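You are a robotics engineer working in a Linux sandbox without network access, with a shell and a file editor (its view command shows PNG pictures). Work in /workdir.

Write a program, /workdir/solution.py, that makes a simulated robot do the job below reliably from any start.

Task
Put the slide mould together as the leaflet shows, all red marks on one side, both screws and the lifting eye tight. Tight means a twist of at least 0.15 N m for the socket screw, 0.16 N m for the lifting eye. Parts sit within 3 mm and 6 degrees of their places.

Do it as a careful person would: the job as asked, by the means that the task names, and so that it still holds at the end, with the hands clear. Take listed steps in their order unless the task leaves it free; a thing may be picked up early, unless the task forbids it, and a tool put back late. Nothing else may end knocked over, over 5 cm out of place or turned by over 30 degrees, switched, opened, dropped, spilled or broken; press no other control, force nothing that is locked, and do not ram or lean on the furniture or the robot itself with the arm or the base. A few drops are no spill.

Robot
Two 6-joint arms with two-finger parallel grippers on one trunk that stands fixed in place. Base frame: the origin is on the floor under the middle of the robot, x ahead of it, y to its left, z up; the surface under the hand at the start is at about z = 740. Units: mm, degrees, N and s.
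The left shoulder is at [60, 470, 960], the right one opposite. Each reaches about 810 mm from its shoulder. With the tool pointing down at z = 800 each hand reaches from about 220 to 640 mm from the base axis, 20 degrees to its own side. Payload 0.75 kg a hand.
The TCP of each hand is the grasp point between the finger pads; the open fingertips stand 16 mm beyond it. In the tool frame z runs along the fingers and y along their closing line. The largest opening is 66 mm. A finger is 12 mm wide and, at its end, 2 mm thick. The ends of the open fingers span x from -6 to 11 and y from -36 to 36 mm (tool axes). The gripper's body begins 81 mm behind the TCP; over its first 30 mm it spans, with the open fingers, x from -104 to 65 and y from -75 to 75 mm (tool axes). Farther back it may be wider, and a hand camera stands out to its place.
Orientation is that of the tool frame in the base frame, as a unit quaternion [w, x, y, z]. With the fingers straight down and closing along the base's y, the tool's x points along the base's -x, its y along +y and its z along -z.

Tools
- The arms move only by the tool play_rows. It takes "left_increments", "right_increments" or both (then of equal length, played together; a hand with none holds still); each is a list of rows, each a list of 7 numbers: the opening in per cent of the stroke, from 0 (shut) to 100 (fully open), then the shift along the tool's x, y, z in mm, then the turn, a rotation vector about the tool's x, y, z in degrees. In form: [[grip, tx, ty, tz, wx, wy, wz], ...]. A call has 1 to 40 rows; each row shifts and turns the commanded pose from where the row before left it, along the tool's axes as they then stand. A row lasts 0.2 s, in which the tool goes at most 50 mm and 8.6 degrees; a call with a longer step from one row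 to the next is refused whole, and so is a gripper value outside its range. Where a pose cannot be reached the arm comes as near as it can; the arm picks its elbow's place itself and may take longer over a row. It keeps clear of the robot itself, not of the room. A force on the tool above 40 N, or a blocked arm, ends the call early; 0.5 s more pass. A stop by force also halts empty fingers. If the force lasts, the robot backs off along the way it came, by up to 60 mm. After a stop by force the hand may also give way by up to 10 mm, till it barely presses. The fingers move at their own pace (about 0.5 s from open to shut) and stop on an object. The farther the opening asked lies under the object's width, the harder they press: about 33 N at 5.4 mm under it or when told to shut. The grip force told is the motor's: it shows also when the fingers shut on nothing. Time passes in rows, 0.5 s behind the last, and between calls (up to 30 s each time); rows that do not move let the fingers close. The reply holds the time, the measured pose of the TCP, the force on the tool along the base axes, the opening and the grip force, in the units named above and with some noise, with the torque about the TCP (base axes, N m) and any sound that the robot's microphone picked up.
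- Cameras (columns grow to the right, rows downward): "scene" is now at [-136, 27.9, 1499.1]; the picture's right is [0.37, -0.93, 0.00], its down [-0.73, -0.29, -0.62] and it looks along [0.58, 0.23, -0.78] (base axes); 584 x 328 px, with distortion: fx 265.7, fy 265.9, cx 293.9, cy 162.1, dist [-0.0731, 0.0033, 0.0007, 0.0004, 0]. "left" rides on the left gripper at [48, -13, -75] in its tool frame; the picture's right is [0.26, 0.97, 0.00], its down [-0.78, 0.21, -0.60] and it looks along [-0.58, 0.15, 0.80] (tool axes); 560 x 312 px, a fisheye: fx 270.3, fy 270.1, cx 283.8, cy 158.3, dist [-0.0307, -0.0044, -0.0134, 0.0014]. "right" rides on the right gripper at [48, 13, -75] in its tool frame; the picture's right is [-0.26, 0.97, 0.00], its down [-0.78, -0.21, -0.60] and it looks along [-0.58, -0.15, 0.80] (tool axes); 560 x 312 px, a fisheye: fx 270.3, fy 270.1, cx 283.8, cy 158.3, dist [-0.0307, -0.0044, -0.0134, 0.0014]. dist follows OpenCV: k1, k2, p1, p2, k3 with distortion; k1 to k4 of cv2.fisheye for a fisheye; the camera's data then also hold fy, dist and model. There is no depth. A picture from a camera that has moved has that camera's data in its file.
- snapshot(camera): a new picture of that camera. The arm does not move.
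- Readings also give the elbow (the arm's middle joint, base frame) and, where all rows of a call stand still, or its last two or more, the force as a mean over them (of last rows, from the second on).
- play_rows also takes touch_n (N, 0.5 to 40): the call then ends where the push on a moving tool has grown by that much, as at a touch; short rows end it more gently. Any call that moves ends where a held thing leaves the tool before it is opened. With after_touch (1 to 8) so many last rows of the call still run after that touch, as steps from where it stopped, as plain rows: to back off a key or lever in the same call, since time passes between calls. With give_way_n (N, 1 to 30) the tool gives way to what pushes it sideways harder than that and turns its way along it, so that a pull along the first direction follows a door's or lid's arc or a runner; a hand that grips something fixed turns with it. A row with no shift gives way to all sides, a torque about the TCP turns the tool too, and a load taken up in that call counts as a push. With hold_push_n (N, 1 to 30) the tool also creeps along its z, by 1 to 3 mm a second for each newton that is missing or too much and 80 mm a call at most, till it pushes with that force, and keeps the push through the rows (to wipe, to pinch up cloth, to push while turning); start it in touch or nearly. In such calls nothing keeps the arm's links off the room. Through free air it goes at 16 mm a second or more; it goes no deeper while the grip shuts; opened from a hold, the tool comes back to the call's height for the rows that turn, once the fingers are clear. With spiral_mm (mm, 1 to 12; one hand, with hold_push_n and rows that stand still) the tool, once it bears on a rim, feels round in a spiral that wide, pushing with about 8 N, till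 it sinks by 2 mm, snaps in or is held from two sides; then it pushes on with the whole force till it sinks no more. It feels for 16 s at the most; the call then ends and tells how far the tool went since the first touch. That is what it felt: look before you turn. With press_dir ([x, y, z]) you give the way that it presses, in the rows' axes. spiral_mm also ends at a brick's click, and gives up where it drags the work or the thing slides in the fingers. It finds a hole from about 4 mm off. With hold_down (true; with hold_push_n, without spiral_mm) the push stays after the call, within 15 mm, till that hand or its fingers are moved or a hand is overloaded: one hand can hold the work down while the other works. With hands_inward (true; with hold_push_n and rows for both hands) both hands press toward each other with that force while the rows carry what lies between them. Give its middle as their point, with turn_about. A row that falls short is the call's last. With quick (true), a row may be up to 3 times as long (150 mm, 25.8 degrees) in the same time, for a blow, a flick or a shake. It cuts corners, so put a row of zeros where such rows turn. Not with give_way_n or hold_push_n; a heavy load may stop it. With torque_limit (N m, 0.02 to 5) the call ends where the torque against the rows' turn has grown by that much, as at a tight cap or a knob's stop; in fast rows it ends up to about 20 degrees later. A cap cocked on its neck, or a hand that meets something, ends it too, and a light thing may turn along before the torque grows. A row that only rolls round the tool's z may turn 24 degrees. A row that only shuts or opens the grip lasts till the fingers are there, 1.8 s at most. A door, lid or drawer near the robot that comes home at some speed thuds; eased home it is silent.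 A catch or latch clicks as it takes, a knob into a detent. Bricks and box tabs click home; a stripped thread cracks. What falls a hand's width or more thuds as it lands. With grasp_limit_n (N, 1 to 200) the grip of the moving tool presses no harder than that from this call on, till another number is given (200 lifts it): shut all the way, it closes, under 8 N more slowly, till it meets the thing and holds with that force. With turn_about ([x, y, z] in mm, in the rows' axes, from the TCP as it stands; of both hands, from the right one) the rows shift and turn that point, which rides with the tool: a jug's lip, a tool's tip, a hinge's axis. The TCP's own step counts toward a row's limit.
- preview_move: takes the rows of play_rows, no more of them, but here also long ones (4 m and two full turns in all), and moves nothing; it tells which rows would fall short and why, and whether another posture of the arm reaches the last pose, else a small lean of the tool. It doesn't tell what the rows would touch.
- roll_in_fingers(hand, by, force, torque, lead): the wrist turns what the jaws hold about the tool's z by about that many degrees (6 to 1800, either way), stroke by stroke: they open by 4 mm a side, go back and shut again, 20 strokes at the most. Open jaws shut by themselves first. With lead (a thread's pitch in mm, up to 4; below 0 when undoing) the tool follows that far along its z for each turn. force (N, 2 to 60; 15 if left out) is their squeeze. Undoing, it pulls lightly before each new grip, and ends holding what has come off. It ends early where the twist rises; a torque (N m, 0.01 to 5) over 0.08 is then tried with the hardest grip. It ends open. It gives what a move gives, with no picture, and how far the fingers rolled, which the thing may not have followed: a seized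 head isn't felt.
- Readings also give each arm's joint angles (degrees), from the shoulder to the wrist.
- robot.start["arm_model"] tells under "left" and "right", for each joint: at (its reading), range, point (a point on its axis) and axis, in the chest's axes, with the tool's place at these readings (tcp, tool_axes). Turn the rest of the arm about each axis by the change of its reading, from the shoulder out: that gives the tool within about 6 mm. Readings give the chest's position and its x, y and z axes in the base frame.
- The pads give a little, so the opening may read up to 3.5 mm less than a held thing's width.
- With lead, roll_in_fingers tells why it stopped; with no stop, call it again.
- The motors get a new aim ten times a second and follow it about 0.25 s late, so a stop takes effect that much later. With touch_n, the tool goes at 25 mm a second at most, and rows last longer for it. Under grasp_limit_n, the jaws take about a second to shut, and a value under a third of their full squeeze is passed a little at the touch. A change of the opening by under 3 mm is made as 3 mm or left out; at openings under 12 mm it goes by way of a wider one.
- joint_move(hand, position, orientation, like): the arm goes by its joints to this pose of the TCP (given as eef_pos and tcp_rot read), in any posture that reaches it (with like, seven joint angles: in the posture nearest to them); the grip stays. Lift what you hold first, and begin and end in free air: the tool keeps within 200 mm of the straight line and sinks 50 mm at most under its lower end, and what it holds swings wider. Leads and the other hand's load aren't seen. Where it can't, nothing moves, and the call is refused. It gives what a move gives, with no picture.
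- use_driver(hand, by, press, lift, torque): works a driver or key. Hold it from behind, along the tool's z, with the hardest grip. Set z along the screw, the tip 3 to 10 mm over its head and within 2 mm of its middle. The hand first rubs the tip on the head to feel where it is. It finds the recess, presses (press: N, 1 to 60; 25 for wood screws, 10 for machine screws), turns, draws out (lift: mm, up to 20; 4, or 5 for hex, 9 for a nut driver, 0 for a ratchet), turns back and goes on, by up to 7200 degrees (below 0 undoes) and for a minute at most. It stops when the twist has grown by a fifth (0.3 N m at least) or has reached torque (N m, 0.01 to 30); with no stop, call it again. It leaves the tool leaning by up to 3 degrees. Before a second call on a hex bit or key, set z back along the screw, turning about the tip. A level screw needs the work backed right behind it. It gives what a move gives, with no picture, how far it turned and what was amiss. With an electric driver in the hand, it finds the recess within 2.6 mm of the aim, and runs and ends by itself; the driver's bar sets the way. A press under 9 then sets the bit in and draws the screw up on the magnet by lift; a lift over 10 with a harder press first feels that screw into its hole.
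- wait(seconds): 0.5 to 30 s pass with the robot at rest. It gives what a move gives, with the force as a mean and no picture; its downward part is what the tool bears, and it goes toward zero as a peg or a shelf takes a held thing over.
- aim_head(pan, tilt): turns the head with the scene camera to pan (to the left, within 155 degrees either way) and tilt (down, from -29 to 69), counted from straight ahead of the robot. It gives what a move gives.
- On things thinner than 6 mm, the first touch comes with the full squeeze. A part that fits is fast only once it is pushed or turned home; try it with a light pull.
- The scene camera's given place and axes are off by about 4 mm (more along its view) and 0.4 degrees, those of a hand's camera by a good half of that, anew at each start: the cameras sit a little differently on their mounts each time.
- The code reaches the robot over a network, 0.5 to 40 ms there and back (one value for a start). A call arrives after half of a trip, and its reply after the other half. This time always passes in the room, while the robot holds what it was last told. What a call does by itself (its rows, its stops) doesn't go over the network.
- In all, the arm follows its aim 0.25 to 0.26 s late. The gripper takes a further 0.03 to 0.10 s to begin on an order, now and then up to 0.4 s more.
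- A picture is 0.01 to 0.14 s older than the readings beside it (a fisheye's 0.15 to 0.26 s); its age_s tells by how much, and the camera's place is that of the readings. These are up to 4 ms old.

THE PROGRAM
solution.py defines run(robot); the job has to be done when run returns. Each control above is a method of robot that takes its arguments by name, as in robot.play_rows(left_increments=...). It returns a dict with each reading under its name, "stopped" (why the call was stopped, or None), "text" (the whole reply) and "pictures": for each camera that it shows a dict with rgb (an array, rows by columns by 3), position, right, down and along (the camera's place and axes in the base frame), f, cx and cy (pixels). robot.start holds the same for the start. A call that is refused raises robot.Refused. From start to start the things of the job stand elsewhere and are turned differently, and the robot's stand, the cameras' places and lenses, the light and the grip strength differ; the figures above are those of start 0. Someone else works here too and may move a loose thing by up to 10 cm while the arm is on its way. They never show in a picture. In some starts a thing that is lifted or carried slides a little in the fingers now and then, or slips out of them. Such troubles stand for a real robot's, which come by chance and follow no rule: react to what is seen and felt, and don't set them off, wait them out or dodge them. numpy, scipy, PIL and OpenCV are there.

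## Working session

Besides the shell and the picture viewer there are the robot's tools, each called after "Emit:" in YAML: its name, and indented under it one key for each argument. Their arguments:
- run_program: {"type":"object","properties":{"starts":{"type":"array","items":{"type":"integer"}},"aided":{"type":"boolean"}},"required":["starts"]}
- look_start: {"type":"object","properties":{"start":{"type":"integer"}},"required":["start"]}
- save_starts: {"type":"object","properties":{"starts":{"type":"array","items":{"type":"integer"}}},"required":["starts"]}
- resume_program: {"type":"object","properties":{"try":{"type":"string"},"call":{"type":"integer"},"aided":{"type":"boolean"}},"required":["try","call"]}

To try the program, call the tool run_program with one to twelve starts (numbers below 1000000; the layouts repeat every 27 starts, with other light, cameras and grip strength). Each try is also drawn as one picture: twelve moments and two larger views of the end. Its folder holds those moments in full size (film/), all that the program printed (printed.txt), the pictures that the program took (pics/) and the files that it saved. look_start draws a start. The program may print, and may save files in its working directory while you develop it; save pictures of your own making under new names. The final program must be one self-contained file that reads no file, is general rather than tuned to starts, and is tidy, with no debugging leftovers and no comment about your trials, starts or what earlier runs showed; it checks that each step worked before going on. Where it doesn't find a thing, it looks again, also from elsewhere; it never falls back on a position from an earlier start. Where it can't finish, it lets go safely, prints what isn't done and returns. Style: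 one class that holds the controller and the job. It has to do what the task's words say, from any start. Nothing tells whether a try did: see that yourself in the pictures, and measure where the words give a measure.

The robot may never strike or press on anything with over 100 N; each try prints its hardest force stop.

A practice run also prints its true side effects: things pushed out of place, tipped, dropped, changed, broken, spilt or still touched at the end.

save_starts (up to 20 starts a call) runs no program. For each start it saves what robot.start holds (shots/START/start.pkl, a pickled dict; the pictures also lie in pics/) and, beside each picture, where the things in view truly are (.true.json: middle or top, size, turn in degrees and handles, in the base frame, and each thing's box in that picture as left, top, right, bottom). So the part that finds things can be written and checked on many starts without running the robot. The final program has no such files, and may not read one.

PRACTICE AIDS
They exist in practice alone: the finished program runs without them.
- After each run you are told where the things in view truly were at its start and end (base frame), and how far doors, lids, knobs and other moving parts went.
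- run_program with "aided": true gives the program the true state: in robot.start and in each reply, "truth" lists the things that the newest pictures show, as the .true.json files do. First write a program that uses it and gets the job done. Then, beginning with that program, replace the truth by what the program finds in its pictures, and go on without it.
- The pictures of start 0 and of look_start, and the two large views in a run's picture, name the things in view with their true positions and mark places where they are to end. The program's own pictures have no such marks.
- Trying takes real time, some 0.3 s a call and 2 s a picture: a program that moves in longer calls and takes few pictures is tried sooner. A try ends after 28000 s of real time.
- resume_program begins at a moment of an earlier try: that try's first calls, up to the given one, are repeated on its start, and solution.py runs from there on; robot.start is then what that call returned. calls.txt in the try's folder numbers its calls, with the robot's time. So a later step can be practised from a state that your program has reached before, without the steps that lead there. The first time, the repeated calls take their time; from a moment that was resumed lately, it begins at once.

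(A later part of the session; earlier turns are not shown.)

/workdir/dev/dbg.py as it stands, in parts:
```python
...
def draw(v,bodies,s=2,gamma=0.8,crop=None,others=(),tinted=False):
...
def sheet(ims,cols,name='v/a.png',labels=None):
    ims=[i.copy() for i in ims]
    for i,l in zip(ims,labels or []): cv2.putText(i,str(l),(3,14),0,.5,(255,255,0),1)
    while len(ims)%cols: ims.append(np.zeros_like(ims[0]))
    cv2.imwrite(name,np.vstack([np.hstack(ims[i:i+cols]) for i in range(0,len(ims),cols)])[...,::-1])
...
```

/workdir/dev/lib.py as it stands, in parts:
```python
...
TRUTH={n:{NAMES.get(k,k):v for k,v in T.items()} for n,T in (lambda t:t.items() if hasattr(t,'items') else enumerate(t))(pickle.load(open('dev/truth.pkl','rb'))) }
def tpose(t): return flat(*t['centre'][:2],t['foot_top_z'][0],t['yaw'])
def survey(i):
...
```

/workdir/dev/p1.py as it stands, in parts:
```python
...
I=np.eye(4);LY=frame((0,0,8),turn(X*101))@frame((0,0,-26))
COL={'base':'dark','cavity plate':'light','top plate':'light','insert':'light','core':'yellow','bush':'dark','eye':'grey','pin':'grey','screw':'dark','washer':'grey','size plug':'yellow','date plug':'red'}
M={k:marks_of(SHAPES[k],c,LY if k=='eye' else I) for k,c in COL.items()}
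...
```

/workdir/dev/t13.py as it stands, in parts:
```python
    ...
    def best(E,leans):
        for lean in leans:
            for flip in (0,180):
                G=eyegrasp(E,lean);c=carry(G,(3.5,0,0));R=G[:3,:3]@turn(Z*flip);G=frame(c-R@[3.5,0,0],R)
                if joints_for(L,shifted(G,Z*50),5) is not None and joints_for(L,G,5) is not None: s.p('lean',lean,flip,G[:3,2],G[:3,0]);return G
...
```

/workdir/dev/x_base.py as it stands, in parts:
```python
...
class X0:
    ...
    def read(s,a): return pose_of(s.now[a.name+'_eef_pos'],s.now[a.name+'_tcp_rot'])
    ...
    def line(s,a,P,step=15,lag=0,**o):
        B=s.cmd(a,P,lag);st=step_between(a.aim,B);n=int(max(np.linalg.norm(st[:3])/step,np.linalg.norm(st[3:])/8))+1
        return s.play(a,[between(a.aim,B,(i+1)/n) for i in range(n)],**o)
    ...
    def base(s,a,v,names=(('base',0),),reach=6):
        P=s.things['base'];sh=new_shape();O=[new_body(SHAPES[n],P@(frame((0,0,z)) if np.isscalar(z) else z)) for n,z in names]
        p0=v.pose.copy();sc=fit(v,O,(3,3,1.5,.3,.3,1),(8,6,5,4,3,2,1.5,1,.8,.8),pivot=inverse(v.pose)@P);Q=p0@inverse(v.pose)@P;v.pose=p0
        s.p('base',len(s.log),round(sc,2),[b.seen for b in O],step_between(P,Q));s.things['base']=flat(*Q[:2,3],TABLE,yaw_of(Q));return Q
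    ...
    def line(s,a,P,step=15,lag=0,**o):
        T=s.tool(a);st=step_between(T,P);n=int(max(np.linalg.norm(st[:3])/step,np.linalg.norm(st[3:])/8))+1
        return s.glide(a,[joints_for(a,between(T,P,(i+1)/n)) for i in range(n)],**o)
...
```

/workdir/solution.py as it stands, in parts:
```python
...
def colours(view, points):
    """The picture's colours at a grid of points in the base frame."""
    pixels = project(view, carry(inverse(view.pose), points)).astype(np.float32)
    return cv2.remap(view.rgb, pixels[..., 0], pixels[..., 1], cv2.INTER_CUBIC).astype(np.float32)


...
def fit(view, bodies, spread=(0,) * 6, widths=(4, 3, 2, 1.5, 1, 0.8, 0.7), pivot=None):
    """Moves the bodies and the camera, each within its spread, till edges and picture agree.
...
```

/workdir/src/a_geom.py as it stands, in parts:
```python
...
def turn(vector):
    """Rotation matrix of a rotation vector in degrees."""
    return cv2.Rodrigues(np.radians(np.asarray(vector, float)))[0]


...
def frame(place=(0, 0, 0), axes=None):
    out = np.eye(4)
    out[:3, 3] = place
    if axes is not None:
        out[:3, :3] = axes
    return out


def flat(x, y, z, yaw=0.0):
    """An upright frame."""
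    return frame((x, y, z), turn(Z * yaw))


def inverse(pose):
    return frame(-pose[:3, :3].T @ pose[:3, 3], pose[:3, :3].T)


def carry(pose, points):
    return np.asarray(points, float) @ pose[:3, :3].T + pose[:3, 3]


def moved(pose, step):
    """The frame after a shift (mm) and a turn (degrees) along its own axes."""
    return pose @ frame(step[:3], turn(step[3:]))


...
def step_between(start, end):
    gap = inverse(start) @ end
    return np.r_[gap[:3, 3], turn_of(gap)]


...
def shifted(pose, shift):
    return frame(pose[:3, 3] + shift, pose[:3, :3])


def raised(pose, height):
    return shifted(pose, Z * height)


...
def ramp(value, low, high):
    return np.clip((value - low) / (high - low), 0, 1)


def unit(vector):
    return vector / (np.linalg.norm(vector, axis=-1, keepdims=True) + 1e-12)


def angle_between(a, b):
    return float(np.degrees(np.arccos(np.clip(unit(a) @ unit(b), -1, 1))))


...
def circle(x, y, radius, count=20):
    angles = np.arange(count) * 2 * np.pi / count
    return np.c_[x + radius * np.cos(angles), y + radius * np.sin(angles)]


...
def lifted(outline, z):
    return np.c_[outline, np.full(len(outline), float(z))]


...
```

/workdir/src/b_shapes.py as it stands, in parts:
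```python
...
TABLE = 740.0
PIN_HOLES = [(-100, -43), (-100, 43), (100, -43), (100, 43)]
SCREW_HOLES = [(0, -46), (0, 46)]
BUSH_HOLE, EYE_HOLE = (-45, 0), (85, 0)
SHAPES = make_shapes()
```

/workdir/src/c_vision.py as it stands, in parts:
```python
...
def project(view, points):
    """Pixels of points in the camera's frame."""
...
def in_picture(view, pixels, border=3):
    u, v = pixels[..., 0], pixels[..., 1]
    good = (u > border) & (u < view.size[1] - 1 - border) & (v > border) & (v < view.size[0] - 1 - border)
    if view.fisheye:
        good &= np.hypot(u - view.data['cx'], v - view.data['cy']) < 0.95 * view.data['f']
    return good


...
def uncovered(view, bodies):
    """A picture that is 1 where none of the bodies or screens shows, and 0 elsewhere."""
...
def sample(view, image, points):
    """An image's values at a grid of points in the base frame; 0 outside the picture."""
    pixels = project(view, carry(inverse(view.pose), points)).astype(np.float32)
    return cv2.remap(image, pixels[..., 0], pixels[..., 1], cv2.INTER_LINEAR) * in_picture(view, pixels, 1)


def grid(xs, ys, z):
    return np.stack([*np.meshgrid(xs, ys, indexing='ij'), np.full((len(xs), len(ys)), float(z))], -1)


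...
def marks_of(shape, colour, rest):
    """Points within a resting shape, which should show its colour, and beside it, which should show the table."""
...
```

```bash
cd /workdir; cat > src/d_arm.py <<'EOF'
# ---------------------------------------------------------------- arms

DOWN = np.diag([-1.0, 1.0, -1.0])
UPPER_ARM, FOREARM, HAND = np.array([59.5, 0, 300]), 300.0, 199.75
LOWEST = np.array([-175, -104, 2, -170, 8, -172.0])
HIGHEST = np.array([175, 70, 178, 170, 124, 172.0])
STROKE = 66.0
LAG = np.array([[0, 0, -0.15, 0], [0.15, 0.15, -0.4, -0.09], [0.1, 0.05, -0.3, -0.05],
                [0, 0, -0.3, 0], [0, 0, -0.32, 0], [0, 0, -0.3, 0]])


def new_arm(name, side):
    """told is the arm as its readings have it. root and zeros say where it truly stands and points.

    lag weighs the terms of lag_terms for each joint, and lag_doubt is the covariance of those weights."""
    root = frame((60, 470 * side, 960))
    return Record(name=name, sign=-side, told=Record(root=root, sign=-side), root=root, zeros=np.zeros(6),
                  park=frame((250, 600 * side, 1050), DOWN), aim=None, opening=STROKE, mounts=[], mount=None,
                  lag=LAG.copy(), lag_doubt=np.tile(np.diag([0.3, 0.05, 0.15, 0.03]) ** 2, (6, 1, 1)),
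                  part=None, hold=None, load=None, parked=False)


def joint_axes(arm):
    return Z * arm.sign, Y, Y, Z * arm.sign, Y, Z * arm.sign


def links(arm, joints):
    """Frames at the shoulder's two joints, the elbow, the wrist's three joints and the TCP."""
    frames = [arm.root]
    for angle, axis, link in zip(joints, joint_axes(arm), (0 * Z, 0 * Z, UPPER_ARM, FOREARM * Z, 0 * Z, 0 * Z)):
        frames.append(frames[-1] @ frame(link, turn(axis * angle)))
    return frames[1:] + [frames[-1] @ frame(HAND * Z)]


def pose_at(arm, joints):
    return links(arm, joints)[-1]


def solve(arm, poses):
    """Joint angles for poses of the TCP, and how many mm of reach each leaves to spare (below 0: out of reach)."""
    local = inverse(arm.root) @ poses
    wrist = local[..., :3, 3] - HAND * local[..., :3, 2]
    upper, span = np.linalg.norm(UPPER_ARM), np.linalg.norm(wrist, axis=-1)
    bend = np.arccos(np.clip((span ** 2 - upper ** 2 - FOREARM ** 2) / (2 * upper * FOREARM), -1, 1))
    kink = np.arctan2(UPPER_ARM[0], UPPER_ARM[2])
    pitch = np.arccos(wrist[..., 2] / span) - np.arctan2(FOREARM * np.sin(bend), upper + FOREARM * np.cos(bend)) + bend
    swing = np.arctan2(wrist[..., 1], wrist[..., 0])
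    side = np.stack([-np.sin(swing), np.cos(swing), 0 * swing], -1)
    ahead = np.stack([np.cos(swing) * np.sin(pitch), np.sin(swing) * np.sin(pitch), np.cos(pitch)], -1)
    rest = np.stack([np.cross(side, ahead), side, ahead], -2) @ local[..., :3, :3]
    joints = np.degrees(np.stack([arm.sign * swing, pitch - bend - kink, bend + kink,
                                  arm.sign * np.arctan2(rest[..., 1, 2], rest[..., 0, 2]),
                                  np.arccos(np.clip(rest[..., 2, 2], -1, 1)),
                                  arm.sign * np.arctan2(rest[..., 2, 1], -rest[..., 2, 0])], -1))
    allowed = ((joints > LOWEST) & (joints < HIGHEST)).all(-1) & (span > 170)
    return joints, np.where(allowed, upper + FOREARM - span, -1)


def within_reach(arm, pose, spare=12):
    """The pose, drawn toward the shoulder as far as that is needed to reach it."""
    wrist = carry(pose, -HAND * Z) - arm.root[:3, 3]
    most = np.sqrt((np.linalg.norm(UPPER_ARM) + FOREARM - spare) ** 2 - wrist[2] ** 2)
    return shifted(pose, -unit(wrist * (1, 1, 0)) * max(0, np.hypot(*wrist[:2]) - most))


def lag_terms(arm, joints, way):
    """What each joint's lag behind its command grows with: gravity's torque on it, and the way it is going."""
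    frames = links(arm, joints)
    masses = [(2, (frames[1] + frames[2])[:3, 3] / 2, 0.8), (3, (frames[2] + frames[3])[:3, 3] / 2, 0.7),
              (6, carry(frames[5], 70 * Z), 1.1)]
    if arm.load:
        masses.append((6, carry(frames[6], arm.load.place), arm.load.mass))
    torque = np.array([sum(-0.00981 * mass * np.cross(link[:3, :3] @ axis, place - link[:3, 3])[2]
                           for last, place, mass in masses if index < last)
                       for index, (link, axis) in enumerate(zip(frames, joint_axes(arm)))])
    return np.c_[np.ones(6), torque, way, way * np.abs(torque)]


def calibrate(arms, sightings, guesses):
    """Finds each arm's joint zeros and root from sightings of things that lie flat on the table.

    guesses says roughly where those things lie. Gives where they do lie, and each sighting's misfit."""
    names = sorted({sighting.name for sighting in sightings})
    spread = np.r_[np.tile([3] * 6 + [8, 8, 2, 0.4, 0.4], len(arms)), np.tile([10, 10, 2], len(names))]

    def apply(values):
        for arm, own in zip(arms, values[:11 * len(arms)].reshape(-1, 11)):
            arm.zeros, arm.root = own[:6], moved(arm.told.root, np.r_[own[6:], 0])
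        return {name: moved(guesses[name], [x, y, 0, 0, 0, yaw])
                for name, (x, y, yaw) in zip(names, values[11 * len(arms):].reshape(-1, 3))}

    def misfits(values):
        places = apply(values)
        seen = [pose_at(s.arm, s.joints + s.arm.zeros) @ s.arm.mount @ s.pose for s in sightings]
        return np.concatenate([s.weight @ step_between(pose, places[s.name]) for s, pose in zip(sightings, seen)]
                              + [values / spread])

    values = least_squares(misfits, np.zeros(len(spread)), x_scale=spread, max_nfev=5).x
    result = least_squares(misfits, values, x_scale=spread, loss='soft_l1', max_nfev=10)
    return apply(result.x), np.sqrt((result.fun[:-len(spread)].reshape(-1, 6) ** 2).mean(1))


EOF
cat > src/e_plan.py <<'EOF'
# ---------------------------------------------------------------- parts and how to hold them

PAD = 3.5
TIPS = np.array([(-1.4, 0, 16), (8.7, 0, 16)])
HOVER = 72.0
HOP_COST = 10.0


def finger_points(opening):
    """Points on the outside of both fingers, in the tool frame."""
    blade = [(x, opening / 2 + y, 16 - up) for up in (0, 3, 7, 13, 22, 36, 58)
             for x in np.linspace(-1.4 - 0.35 * up, 8.7 + 0.19 * up, 3 + up // 12) for y in (0, 1 + 0.42 * up)]
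    knuckle = [(x, opening / 2 + 25, z) for x, z in ((28, -50), (0, -60), (-33, -70))]
    return np.vstack([np.array(blade + knuckle) * (1, side, 1) for side in (1, -1)])


def body_points():
    """Points on the gripper's body, camera and wrist, in the tool frame."""
    face = grid(np.linspace(-104, 65, 9), np.linspace(-75, 75, 8), -81).reshape(-1, 3)
    rim = face[(np.abs(face[:, 1]) == 75) | (face[:, 0] == -104) | (face[:, 0] == 65)][::2]
    camera = [(x, y, z) for x, z in ((40, -68), (80, -95), (80, -130)) for y in (-35, 0, 35)]
    return np.vstack([face, rim - 30 * Z, camera] + [lifted(circle(0, 0, 50, 8), z) for z in (-160, -220)])


def new_grasp(point, azimuth, lean, width, floor=None, play=14, cost=0.0, depth=4.0, pad=PAD):
    """A pose of the tool in a part's frame: the pads meet at point, or with their tips at the height floor.

    The tool leans about its closing line. play is how much wider than the part the jaws open."""
    axes = turn(Z * azimuth) @ turn(-Y * lean) @ DOWN
    pose = frame(np.array(point, float) - axes @ (pad, 0, 16 - depth), axes)
    if floor is not None:
        pose = raised(pose, floor - carry(pose, TIPS)[:, 2].min())
    opening = min(STROKE, width + play)
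    return Record(pose=pose, width=width, opening=opening, cost=cost, short=max(0, -(floor or 0)), droop=np.eye(4),
                  fingers=np.vstack([finger_points(opening), finger_points(width)[::3]]),
                  snug=finger_points(width + 4))


def upright_grasps(point, width, floor, scale, most, azimuths=(0,), cost=0.0, **options):
    """Grasps from above with leans up to most; the risk of a lean grows with its square over scale."""
    return [new_grasp((*point, 0), azimuth, lean, width, floor, cost=cost + (lean / scale) ** 2, **options)
            for azimuth in azimuths for lean in range(-most, most + 1, 6)]


def lying_grasps(height, width, azimuths=(0,), leans=(-130, -110, -90, -70, -50, 50, 70, 90, 110, 130), cost=4.0,
                 **options):
    """Grasps across a part that lies on its side."""
    return [new_grasp((0, 0, height), azimuth, lean, width, cost=cost, **options)
            for azimuth in azimuths for lean in leans]


def on_side(height, angle, middle):
    """The pose on the table of a part that lies on its side."""
    return frame((0, 0, height), turn(X * angle)) @ frame((0, 0, -middle))


def make_kinds():
    """Each kind of part: its colour, mass, grasps and the ways in which it can rest on the table."""
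    kinds = {}

    def add(name, colour, grasps=(), rests=(np.eye(4),), round_=False, mass=0.0):
        shape = SHAPES[name]
        kinds[name] = Record(name=name, shape=shape, colour=colour, grasps=grasps, rests=rests, round=round_,
                             mass=mass, marks=[marks_of(shape, colour, rest) for rest in rests],
                             points=np.vstack([solid.points for solid in shape.solids]))
        kinds[name].large = np.ptp(kinds[name].points[:, 0]) > 100

    both, upright = (0, 180), np.eye(4)
    add('base', 'grey')
    add('rack', 'any')
    add('insert', 'light', upright_grasps((-5, 0), 52, 2, 9, 30, both)
        + upright_grasps((-65.4, 0), 19.2, 1.5, 14, 30, (90, 270), 12, play=10), mass=0.15)
    add('core', 'yellow', upright_grasps((0, 0), 42, 3, 8, 24, both, play=17), mass=0.68)
    add('top plate', 'light', upright_grasps((3, 0), 56, 13.5, 8, 24, both), mass=1.08)
    add('cavity plate', 'light', [], mass=1.39)
    for side in (1, -1):
        wall = frame((3.5, 43.7 * side, 13))
        for grasp in upright_grasps(wall[:2, 3], 32.6, 1.5, 6, 18, both, play=20):
            grasp.droop = wall @ frame(axes=turn(X * 7 * side)) @ inverse(wall)
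            grasp.cost += grasp.pose[0, 0] < 0
            kinds['cavity plate'].grasps.append(grasp)
    add('pin', 'any', upright_grasps((0, 0), 12, 40, 9, 42) + lying_grasps(36, 12, depth=2),
        (upright, on_side(6, 90, 30)), True)
    add('screw', 'dark', upright_grasps((0, 0), 13, 45.5, 8, 30) + lying_grasps(49, 13, depth=2),
        (upright, on_side(5.4, 86.8, 25)), True)
    add('washer', 'grey', upright_grasps((0, 0), 16, -2.5, 8, 30) + upright_grasps((0, 0), 16, 0, 4, 24, cost=2),
        round_=True)
    for name, colour, width in (('size plug', 'yellow', 18), ('date plug', 'red', 14)):
        add(name, colour, upright_grasps((0, 0), width, 5.5, 7, 24, cost=1) + upright_grasps((0, 0), width, 2, 9, 30)
            + lying_grasps(7, width, depth=2), (upright, on_side(width / 2, 90, 5)), True)
    add('bush', 'dark', upright_grasps((0, 0), 24, 14, 9, 36) + lying_grasps(19, 24),
        (upright, on_side(12, 90, 15), on_side(12.75, 180, 12.75)), True)
    add('eye', 'grey', upright_grasps((0, 0), 7.6, 37, 12, 30, both, play=22)
        + lying_grasps(33, 36, (270,), (61, 81, 101, 121), 0, depth=5)
        + lying_grasps(33, 36, (90,), (-61, -81, -101, -121), 0, depth=5), (on_side(8, 101, 26),))

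    for name, height in (('base', 25), ('cavity plate', 26), ('top plate', 12)):
        kinds[name].marks[0].append(('red', 0.3, lifted(np.linspace((-76, -54), (-44, -54), 8), height)))
    kinds['base'].marks[0].append(('light', -0.3, kinds['base'].marks[0][0][2][:20]))
    kinds['cavity plate'].marks[0].append(('grey', -0.4, lifted(np.linspace((-50, 0), (50, 0), 10), 20)))
    kinds['rack'].marks = [[]]
    return kinds


def new_seat(x, y, z, entry, short=0.0, spins=False):
    """A part's place on the base. It first meets the rim entry above that place, and is let go short above it."""
    return Record(place=frame((x, y, z)), entry=entry, short=short, spins=spins)


KINDS = make_kinds()
BODY_POINTS = body_points()
RACKED = ([('pin', (x, 50, 4)) for x in (-75, -25, 25, 75)] + [('screw', (x, 0, 4)) for x in (-75, -25)]
          + [('washer', (x, -52, 30)) for x in (-75, -25)] + [('size plug', (25, -50, 22)), ('date plug', (75, -50, 22))])
STEPS = ([('insert', new_seat(0, 0, 25, 8)), ('size plug', new_seat(-49, 0, 25, 9, 4, True)),
          ('date plug', new_seat(18, 0, 25, 9, 4, True))]
         + [('pin', new_seat(x, y, 5, 20, 0, True)) for x, y in PIN_HOLES]
         + [('cavity plate', new_seat(0, 0, 25, 43, 8)), ('core', new_seat(0, 0, 42, 9, 2.5)),
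            ('top plate', new_seat(0, 0, 51, 17)), ('eye', new_seat(*EYE_HOLE, 62, 1, 0, True)),
            ('bush', new_seat(*BUSH_HOLE, 52, 11, 0, True))]
         + [('washer', new_seat(x, y, 63, 0, 0, True)) for x, y in SCREW_HOLES]
         + [('screw', new_seat(x, y, 24, 40.6, 0, True)) for x, y in SCREW_HOLES])
EYE_STAND = new_seat(*BUSH_HOLE, 52, 11, 0, True)

# ---------------------------------------------------------------- room

CELL = 2.0
MAP_X, MAP_Y = np.arange(0, 900, CELL), np.arange(-700, 850, CELL)
TRUNK_FRONT, TRUNK_TOP = 152.0, 862.0


def disc(diameter):
    cells = 2 * int(round(diameter / CELL / 2)) + 1
    return cv2.getStructuringElement(cv2.MORPH_ELLIPSE, (cells, cells))


def cells_of(points):
    return (np.clip(np.round((points[..., 0] - MAP_X[0]) / CELL), 0, len(MAP_X) - 1).astype(int),
            np.clip(np.round((points[..., 1] - MAP_Y[0]) / CELL), 0, len(MAP_Y) - 1).astype(int))


def table_map(view, known):
    """What the scene picture shows besides the table and known bodies: wide areas, and all of it."""
    strange = sample(view, view.colours['any'] * uncovered(view, known), grid(MAP_X, MAP_Y, TABLE + 4)) > 0.5
    strange = strange.astype(np.uint8)
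    wide = cv2.morphologyEx(cv2.morphologyEx(strange, cv2.MORPH_CLOSE, disc(8)), cv2.MORPH_OPEN, disc(56))
    return wide > 0, strange > 0


def back_wall(wide):
    """Heights over the table of the leaflets, which lean back from where the bare table ends."""
    behind = wide & (np.cumsum(~wide & (MAP_X > TRUNK_FRONT)[:, None], 0) * CELL > 200)
    behind = cv2.morphologyEx(np.maximum.accumulate(behind, 0).astype(np.uint8), cv2.MORPH_OPEN, np.ones((1, 61)))
    return np.minimum(270, np.cumsum(behind, 0) * CELL * 1.5 + 10 * behind)


def new_room(bodies, wall, clutter):
    """Height maps of all that stands about, grown a little (near), more (wide) and much (far).

    free tells how far each place is from anything, known or not."""
    tops = (TABLE + wall).astype(np.float32)
    tops[MAP_X < TRUNK_FRONT] = TRUNK_TOP
    for body in bodies:
        for solid in body.shape.solids:
            points = carry(body.pose, solid.points)
            layer = np.zeros_like(tops)
            cv2.fillConvexPoly(layer, cv2.convexHull(np.c_[cells_of(points)[::-1]].astype(np.int32)), points[:, 2].max())
            np.maximum(tops, layer, out=tops)
    taken = (tops > TABLE + 0.5) | (cv2.dilate(clutter.astype(np.uint8), np.ones((31, 31))) > 0)
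    return Record(near=cv2.dilate(tops, disc(4)), wide=cv2.dilate(tops, disc(12)), far=cv2.dilate(tops, np.ones((21, 21))),
                  free=cv2.distanceTransform((~taken).astype(np.uint8), cv2.DIST_L2, 3) * CELL)


def spread_over(poses, points):
    """Points of a frame at each of many poses."""
    return points @ np.swapaxes(poses[..., :3, :3], -1, -2) + poses[..., None, :3, 3]


def headroom(tops, poses, points):
    """For each pose, how high the lowest of the points is over a height map."""
    there = spread_over(poses, points)
    return (there[..., 2] - tops[cells_of(there)]).min(-1)


def posture_costs(arm, tools):
    """How awkward each pose of the tool is for an arm; infinite where it is out of reach."""
    joints, spare = solve(arm, tools)
    cost = (4 * ramp(spare, 30, 6) + 3 * ramp(joints[..., 4], 35, 15) + 3 * ramp(np.abs(joints[..., 3]), 70, 160)
            + np.abs(joints[..., 5]) / 180 + 3 * ramp(np.abs(joints[..., 5]), 145, 165))
    good = (spare > 6) & (joints[..., 4] > 15) & (np.abs(joints[..., [3, 5]]) < 165).all(-1)
    return np.where(good, cost, np.inf)


def grasp_costs(arm, room, poses, grasp, seat=None):
    """The risk of having the tool at a grasp of a part at each of many poses, on the table or in a seat."""
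    tools = poses @ (inverse(grasp.droop) @ grasp.pose if seat else grasp.pose)
    tools[:, 2, 3] += max(seat.short, grasp.short) if seat else 0
    costs = np.where(tools[:, 2, 2] < -0.4, posture_costs(arm, tools), np.inf)
    above = tools.copy()
    above[:, 2, 3] += seat.entry + 25 if seat else 45
    open_ = np.flatnonzero(np.isfinite(costs))
    tools, fingers = tools[open_], grasp.snug if seat else grasp.fingers
    sunk, snug = -headroom(room.near, tools, fingers), headroom(room.wide, tools, fingers) < -0.6
    bad = (spread_over(tools, fingers)[..., 2].min(-1) < TABLE - 0.6) | (sunk > 4.5)
    bad |= (headroom(room.wide, tools, BODY_POINTS) < 4) | (solve(arm, above[open_])[1] < 3)
    extra = 4 * np.clip(sunk - 0.6, 0, None) + 2 * snug + 2 * (headroom(room.far, tools, BODY_POINTS) < 10)
    costs[open_] += np.where(bad, np.inf, extra)
    return costs


def spins_of(pose, step=15):
    return np.array([pose @ flat(0, 0, 0, angle) for angle in range(0, 360, step)])


def new_station(poses, seat=None, cost=0.0):
    """A place for a part, with all the poses that are as good as each other there."""
    return Record(poses=np.array(poses), seat=seat, cost=cost)


def table_stations(kind, arms, room, rests):
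    """Free places on the table, within the reach of both arms, where a part can be put down on its way."""
    places = grid(np.arange(240, 520, 20), np.arange(-200, 240, 20), TABLE).reshape(-1, 3)
    farthest = np.max([np.linalg.norm(places[:, :2] - arm.root[:2, 3], axis=1) for arm in arms], 0)
    free = room.free[cells_of(places)]
    rank = farthest - 1.5 * np.minimum(free, 100 if kind.large else 50)
    chosen = []
    for index in np.argsort(rank):
        if free[index] > 14 and all(np.linalg.norm(places[index] - other) > 35 for other in chosen):
            chosen.append(places[index])
    stations = []
    for rest in rests:
        spinning = kind.round and abs(rest[2, 2]) > 0.9
        for place in chosen[:14]:
            for yaw in [0] if spinning else range(0, 360, 20):
                pose = flat(*place, yaw) @ rest
                gap = room.free[cells_of(carry(pose, kind.points))].min()
                if gap > 6:
                    poses = spins_of(pose, 15 if spinning else 90) if kind.round else [pose]
                    stations.append(new_station(poses, cost=4 * ramp(gap, 35, 6)))
    return stations


def best_route(kind, arms, room, stations, barred):
    """The first hop on the least risky way of a part from the first station to the last, or None.

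    barred holds (arm's name, grasp's number) for what may not be used at the first station."""
    options = [(arm, number, grasp) for arm in arms for number, grasp in enumerate(kind.grasps)]
    costs = np.full((len(stations), len(options)), np.inf)
    choice = np.zeros(costs.shape, int)
    groups = {}
    for index, station in enumerate(stations):
        groups.setdefault((id(station.seat), len(station.poses)), []).append(index)
    for members in groups.values():
        poses = np.concatenate([stations[index].poses for index in members])
        for column, (arm, _, grasp) in enumerate(options):
            table = grasp_costs(arm, room, poses, grasp, stations[members[0]].seat).reshape(len(members), -1)
            costs[members, column], choice[members, column] = table.min(1), table.argmin(1)
    costs[0, [(arm.name, number) in barred for arm, number, _ in options]] = np.inf
    fee = np.array([HOP_COST + grasp.cost for _, _, grasp in options])
    remaining = np.full(len(stations), np.inf)
    for _ in range(5):
        remaining[0], remaining[-1] = np.inf, 0
        arrivals = costs + (remaining + [station.cost for station in stations])[:, None]
        totals = costs + fee + arrivals.min(0)
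        remaining = totals.min(1)
    column = totals[0].argmin()
    if not np.isfinite(totals[0, column]):
        return None
    arm, number, grasp = options[column]
    end = arrivals[:, column].argmin()
    return Record(arm=arm, number=number, grasp=grasp, cost=totals[0, column], seat=stations[end].seat,
                  start=stations[0].poses[choice[0, column]], end=stations[end].poses[choice[end, column]])


EOF
cat > dev/p4.py <<'EOF'
exec(open('dev/lib.py').read())
arms=[new_arm('left',1),new_arm('right',-1)]
def world(i):
    T=TRUTH[i];W={}
    for k in ('base','top plate','cavity plate','core','insert','bush'): W[k]=[flat(*T[k][0]['centre'][:2],TABLE,T[k][0]['yaw'])]
    W['eye']=[flat(*T['eye'][0]['centre'][:2],TABLE,T['eye'][0]['yaw'])@KINDS['eye'].rests[0]]
    K=tpose(T['size plug'][0])@flat(-25,50,-22);W['rack']=[K]
    for n,p in RACKED: W.setdefault(n,[]).append(K@frame(p))
    return [Record(name=k,shape=SHAPES[k],pose=P,done=False) for k,L in W.items() for P in L]
maps=[]
for i in map(int,sys.argv[1:] or range(27)):
    W=world(i);v,H=survey(i);B=[b for b in W if b.name in('base','top plate','cavity plate','core')];f=fit(v,B,v.pose,(6,6,8,.5,.5,.5),12);v.pose=v.pose@inverse(f.pose)@v.pose
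    wide,strange=table_map(v,W);wall=back_wall(wide);base=W[0];s='%2d '%i;t=time.time()
    for name,seat in STEPS:
        part=next(b for b in W if b.name==name and not b.done);kind=KINDS[name];s+=' |'+name[:2];on=None
        for hop in range(6):
            room=new_room([b for b in W if b is not part],wall,strange)
            if not maps or maps[-1][0]!=i: maps.append((i,room))
            goal=base.pose@seat.place
            st=[new_station(spins_of(part.pose) if kind.round else [part.pose],on)]+table_stations(kind,arms,room,kind.rests[:1])
            if name=='eye': st+=[new_station([P],EYE_STAND) for P in spins_of(base.pose@EYE_STAND.place)]
            st.append(new_station(spins_of(goal) if seat.spins else [goal],seat))
            r=best_route(kind,arms,room,st,set())
            if r is None: s+=' NONE';part.pose=goal;break
            s+=' %s%d'%(r.arm.name[0].upper(),angle_between((r.start@r.grasp.pose)[:3,2],-Z))+('(%d)'%r.cost if hop==0 else '');part.pose=r.end;on=r.seat
            if r.seat is seat: break
        part.done=True
    print(s,'%ds'%(time.time()-t),flush=True)
sheet([np.dstack([np.clip((r.near-740)*2,0,255),np.clip(r.free*2,0,255),np.clip((r.near-740)*8,0,255)]).astype(np.uint8)[::-2,::-2] for i,r in maps[:16]],4,labels=[m[0] for m in maps])
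EOF
python3 dev/p4.py 0 1 2 3 4 6 7 10 13 14 17 18 19 20 21 22
```

```text
 0  |in R24(21) |si R12(16) |da R0(21) L0 |pi R12(13) |pi R0(10) |pi R0(20) L0 |pi R50(15) |ca L0(11) |co R0(28) L12 |to L0(10) |ey R20(21) L40 |bu R18(14) |wa R0(24) L0 |wa R18(19) |sc R0(20) L0 |sc R50(14) 3s
 1  |in L0(10) |si R6(21) L0 |da R6(21) L0 |pi L50(15) |pi L50(17) |pi R50(26) L0 |pi R18(24) L0 |ca L0(11) |co L18(34) |to L0(10) |ey R20(21) L40 |bu L50(17) |wa L18(18) |wa R6(26) L0 |sc L50(15) |sc L50(14) 3s
 2  |in L0(10) |si R0(21) L0 |da R0(21) L0 |pi L50(15) |pi L50(19) |pi R12(13) |pi R18(16) |ca L0(12) |co R0(29) L12 |to L0(10) |ey R40(11) |bu R50(28) L6 |wa L12(23) |wa R0(24) L0 |sc R50(14) |sc R12(22) L0 2s
 3  |in L0(10) |si R0(21) L0 |da R0(21) L0 |pi R50(15) |pi R50(17) |pi R12(25) L18 |pi R6(20) L6 |ca L0(12) |co L12(27) |to L0(10) |ey NONE |bu L24(25) |wa R0(24) L0 |wa R0(24) L0 |sc R50(15) |sc L50(18) 3s
 4  |in L0(10) |si R0(21) L0 |da R0(21) L0 |pi L50(17) |pi R12(22) L0 |pi R18(14) |pi R50(17) |ca L0(12) |co L18(31) |to L0(10) |ey NONE |bu R18(27) L0 |wa L24(24) |wa R0(24) L0 |sc R50(15) |sc L50(17) 3s
 6  |in R6(31) L6 |si R0(21) L0 |da R0(21) L0 |pi R12(21) L0 |pi R6(20) L6 |pi R12(12) |pi R12(12) |ca L0(13) |co R0(28) L6 |to L0(10) |ey NONE |bu L6(10) |wa R0(24) L0 |wa R0(26) L0 |sc R50(19) |sc R50(19) 3s
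 7  |in R12(27) L0 |si R6(21) L0 |da R6(21) L0 |pi R12(13) |pi R50(17) |pi R50(18) |pi R0(21) L0 |ca L0(12) |co R12(40) L0 |to L0(10) |ey R20(23) L40 |bu L12(11) |wa R0(24) L0 |wa R0(24) L0 |sc R50(14) |sc R0(20) L0 3s
10  |in L18(24) |si R0(21) L0 |da R0(21) L0 |pi R0(20) L0 |pi R0(20) L0 |pi R6(10) |pi R12(11) |ca L6(14) |co R0(32) L18 |to L0(10) |ey R0(23) L40 |bu R6(20) L0 |wa R0(24) L0 |wa R0(24) L0 |sc R50(14) |sc R50(18) 3s
13  |in R12(14) |si R18(19) |da R6(11) |pi R50(15) |pi R50(17) |pi R0(10) |pi R0(10) |ca L6(13) |co R12(22) |to L0(10) |ey NONE |bu R18(16) |wa R6(13) |wa R18(21) |sc R6(10) |sc R18(17) 2s
14  |in L24(20) |si R0(21) L0 |da R0(22) L6 |pi R6(20) L0 |pi R0(20) L6 |pi R6(10) |pi R12(12) |ca L0(15) |co R0(30) L18 |to L0(10) |ey R20(21) L40 |bu R18(27) L0 |wa R0(24) L0 |wa R0(30) L6 |sc R50(15) |sc R50(21) 3s
17  |in L12(12) |si R0(21) L0 |da R0(21) L0 |pi R50(15) |pi R50(18) |pi R50(16) |pi R6(22) L12 |ca L0(13) |co R0(29) L12 |to L0(10) |ey R0(23) L40 |bu NONE |wa L18(19) |wa R0(24) L0 |sc R50(15) |sc L50(17) 3s
18  |in L18(17) |si R0(21) L0 |da R0(21) L0 |pi R50(25) L0 |pi R18(24) L0 |pi R50(15) |pi R50(17) |ca L0(12) |co R0(34) L12 |to L0(10) |ey R40(13) |bu L0(10) |wa R6(26) L0 |wa R0(24) L0 |sc R50(15) |sc R6(21) L0 3s
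19  |in L12(16) |si R0(24) L12 |da R0(27) L12 |pi R50(25) L0 |pi R12(26) L12 |pi R18(16) |pi R50(17) |ca L0(12) |co R0(48) L18 |to L18(19) |ey NONE |bu R0(23) L12 |wa R0(30) L6 |wa R0(65) L24 |sc R50(16) |sc R6(32) L24 3s
20  |in L24(27) |si R0(21) L0 |da R0(21) L0 |pi R12(11) |pi R50(18) |pi R50(18) |pi R0(20) L0 |ca L0(12) |co L18(31) |to L0(10) |ey NONE |bu L18(14) |wa L24(23) |wa R0(24) L0 |sc R50(14) |sc L50(16) 3s
21  |in R24(30) L6 |si R0(21) L0 |da R18(20) |pi R12(13) |pi R50(17) |pi R12(11) |pi R50(16) |ca L0(12) |co R0(26) L12 |to L0(10) |ey R20(23) R40 |bu R50(15) |wa R12(14) |wa R0(24) L0 |sc R12(12) |sc R0(20) L0 3s
22  |in L18(25) |si R0(21) L0 |da R0(21) L0 |pi R50(15) |pi R50(16) |pi R6(20) L0 |pi R0(20) L0 |ca L0(12) |co R0(32) L12 |to L0(10) |ey NONE |bu L18(17) |wa L18(20) |wa R0(24) L0 |sc L50(15) |sc L50(14) 3s
```

View /workdir/v/a.png

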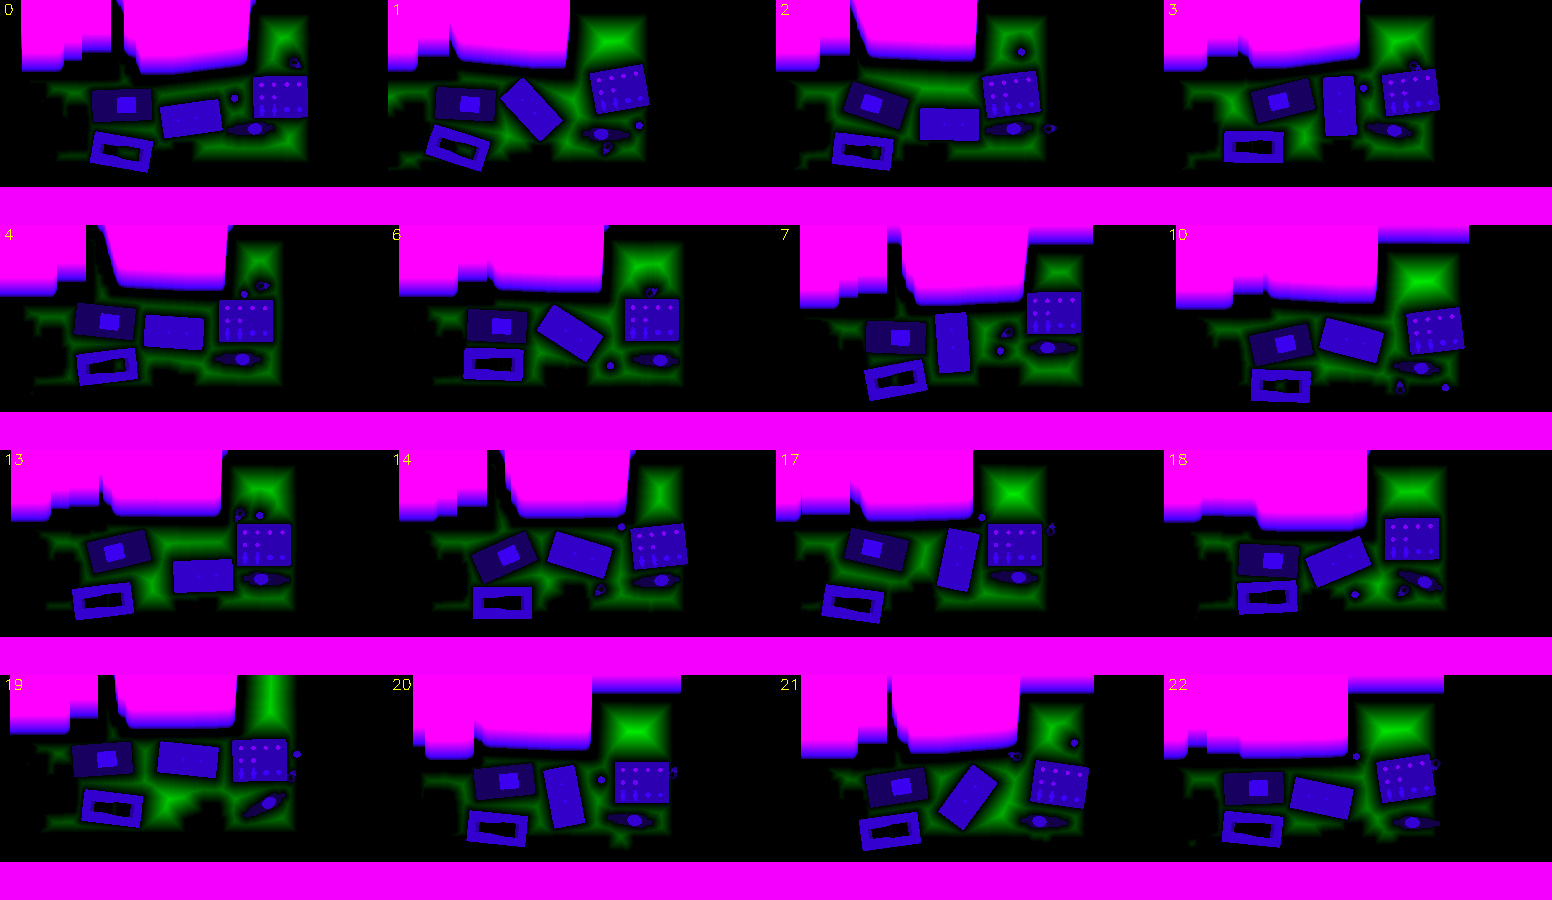

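```bash
cd /workdir; cat > dev/p5.py <<'EOF'
exec(open('dev/lib.py').read())
ims=[];lab=[]
for i in (3,4,6,13,16,17,19,20,22,24,26,10):
    S,H=survey(i);T=TRUTH[i];K=tpose(T['size plug'][0])@flat(-25,50,-22);e=T['eye'][0];E=flat(*e['centre'][:2],TABLE,e['yaw'])@KINDS['eye'].rests[0];L=inverse(K)@E
    print(i,e['centre'],e['tilt'],'ring',carry(L,(0,0,33)),'tip',L[:3,3])
    c=carry(E,(0,0,26));best=None
    for v in H:
        if v.hand!='right': continue
        l=carry(inverse(v.pose),c);p=project(v,l)
        if in_picture(v,p,25) and uncovered(v,[])[int(p[1]),int(p[0])]:
            sc=np.linalg.norm(l)+200*(1+unit(c-v.pose[:3,3])[2])
            if best is None or sc<best[0]: best=(sc,v)
    v=best[1] if best else S
    ims.append(draw(v,[],2.5,crop=(c,150,120)));lab.append(i)
sheet(ims,4,labels=lab)
EOF
python3 dev/p5.py
```

```text
3 [634.0, -155.0, 748.0] 101 ring [ 24.8  105.3    6.66] tip [51.66 87.19 12.96]
4 [656.0, -200.0, 748.0] 101 ring [ 58.17 138.28   6.66] tip [ 90.38 141.67  12.96]
6 [630.0, -203.0, 748.0] 101 ring [ -8.28 107.21   6.66] tip [ 21.32 120.38  12.96]
13 [641.0, -108.0, 748.0] 101 ring [-93.99 127.18   6.66] tip [-108.19   98.06   12.96]
16 [637.0, -222.0, 748.0] 101 ring [ 63.16 111.3    6.66] tip [ 81.27 138.16  12.96]
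17 [581.0, -250.0, 748.0] 101 ring [142.99  54.43   6.66] tip [152.46  85.41  12.96]
19 [495.0, -316.0, 748.0] 101 ring [122.3  -71.71   6.66] tip [138.5  -43.66  12.96]
20 [506.0, -290.0, 748.0] 101 ring [121.99  29.82   6.66] tip [136.19  58.94  12.96]
22 [540.0, -234.0, 748.0] 101 ring [127.25  41.46   6.66] tip [110.08  13.98  12.96]
24 [643.0, -183.0, 748.0] 101 ring [ 77.93 121.59   6.66] tip [ 80.19 153.91  12.96]
26 [480.0, -7.0, 748.0] 101 ring [-123.23  -38.78    6.66] tip [-150.4   -21.14   12.96]
10 [247.0, -95.0, 753.0] 79 ring [-167.62 -216.64    6.66] tip [-164.24 -184.42   12.96]
```

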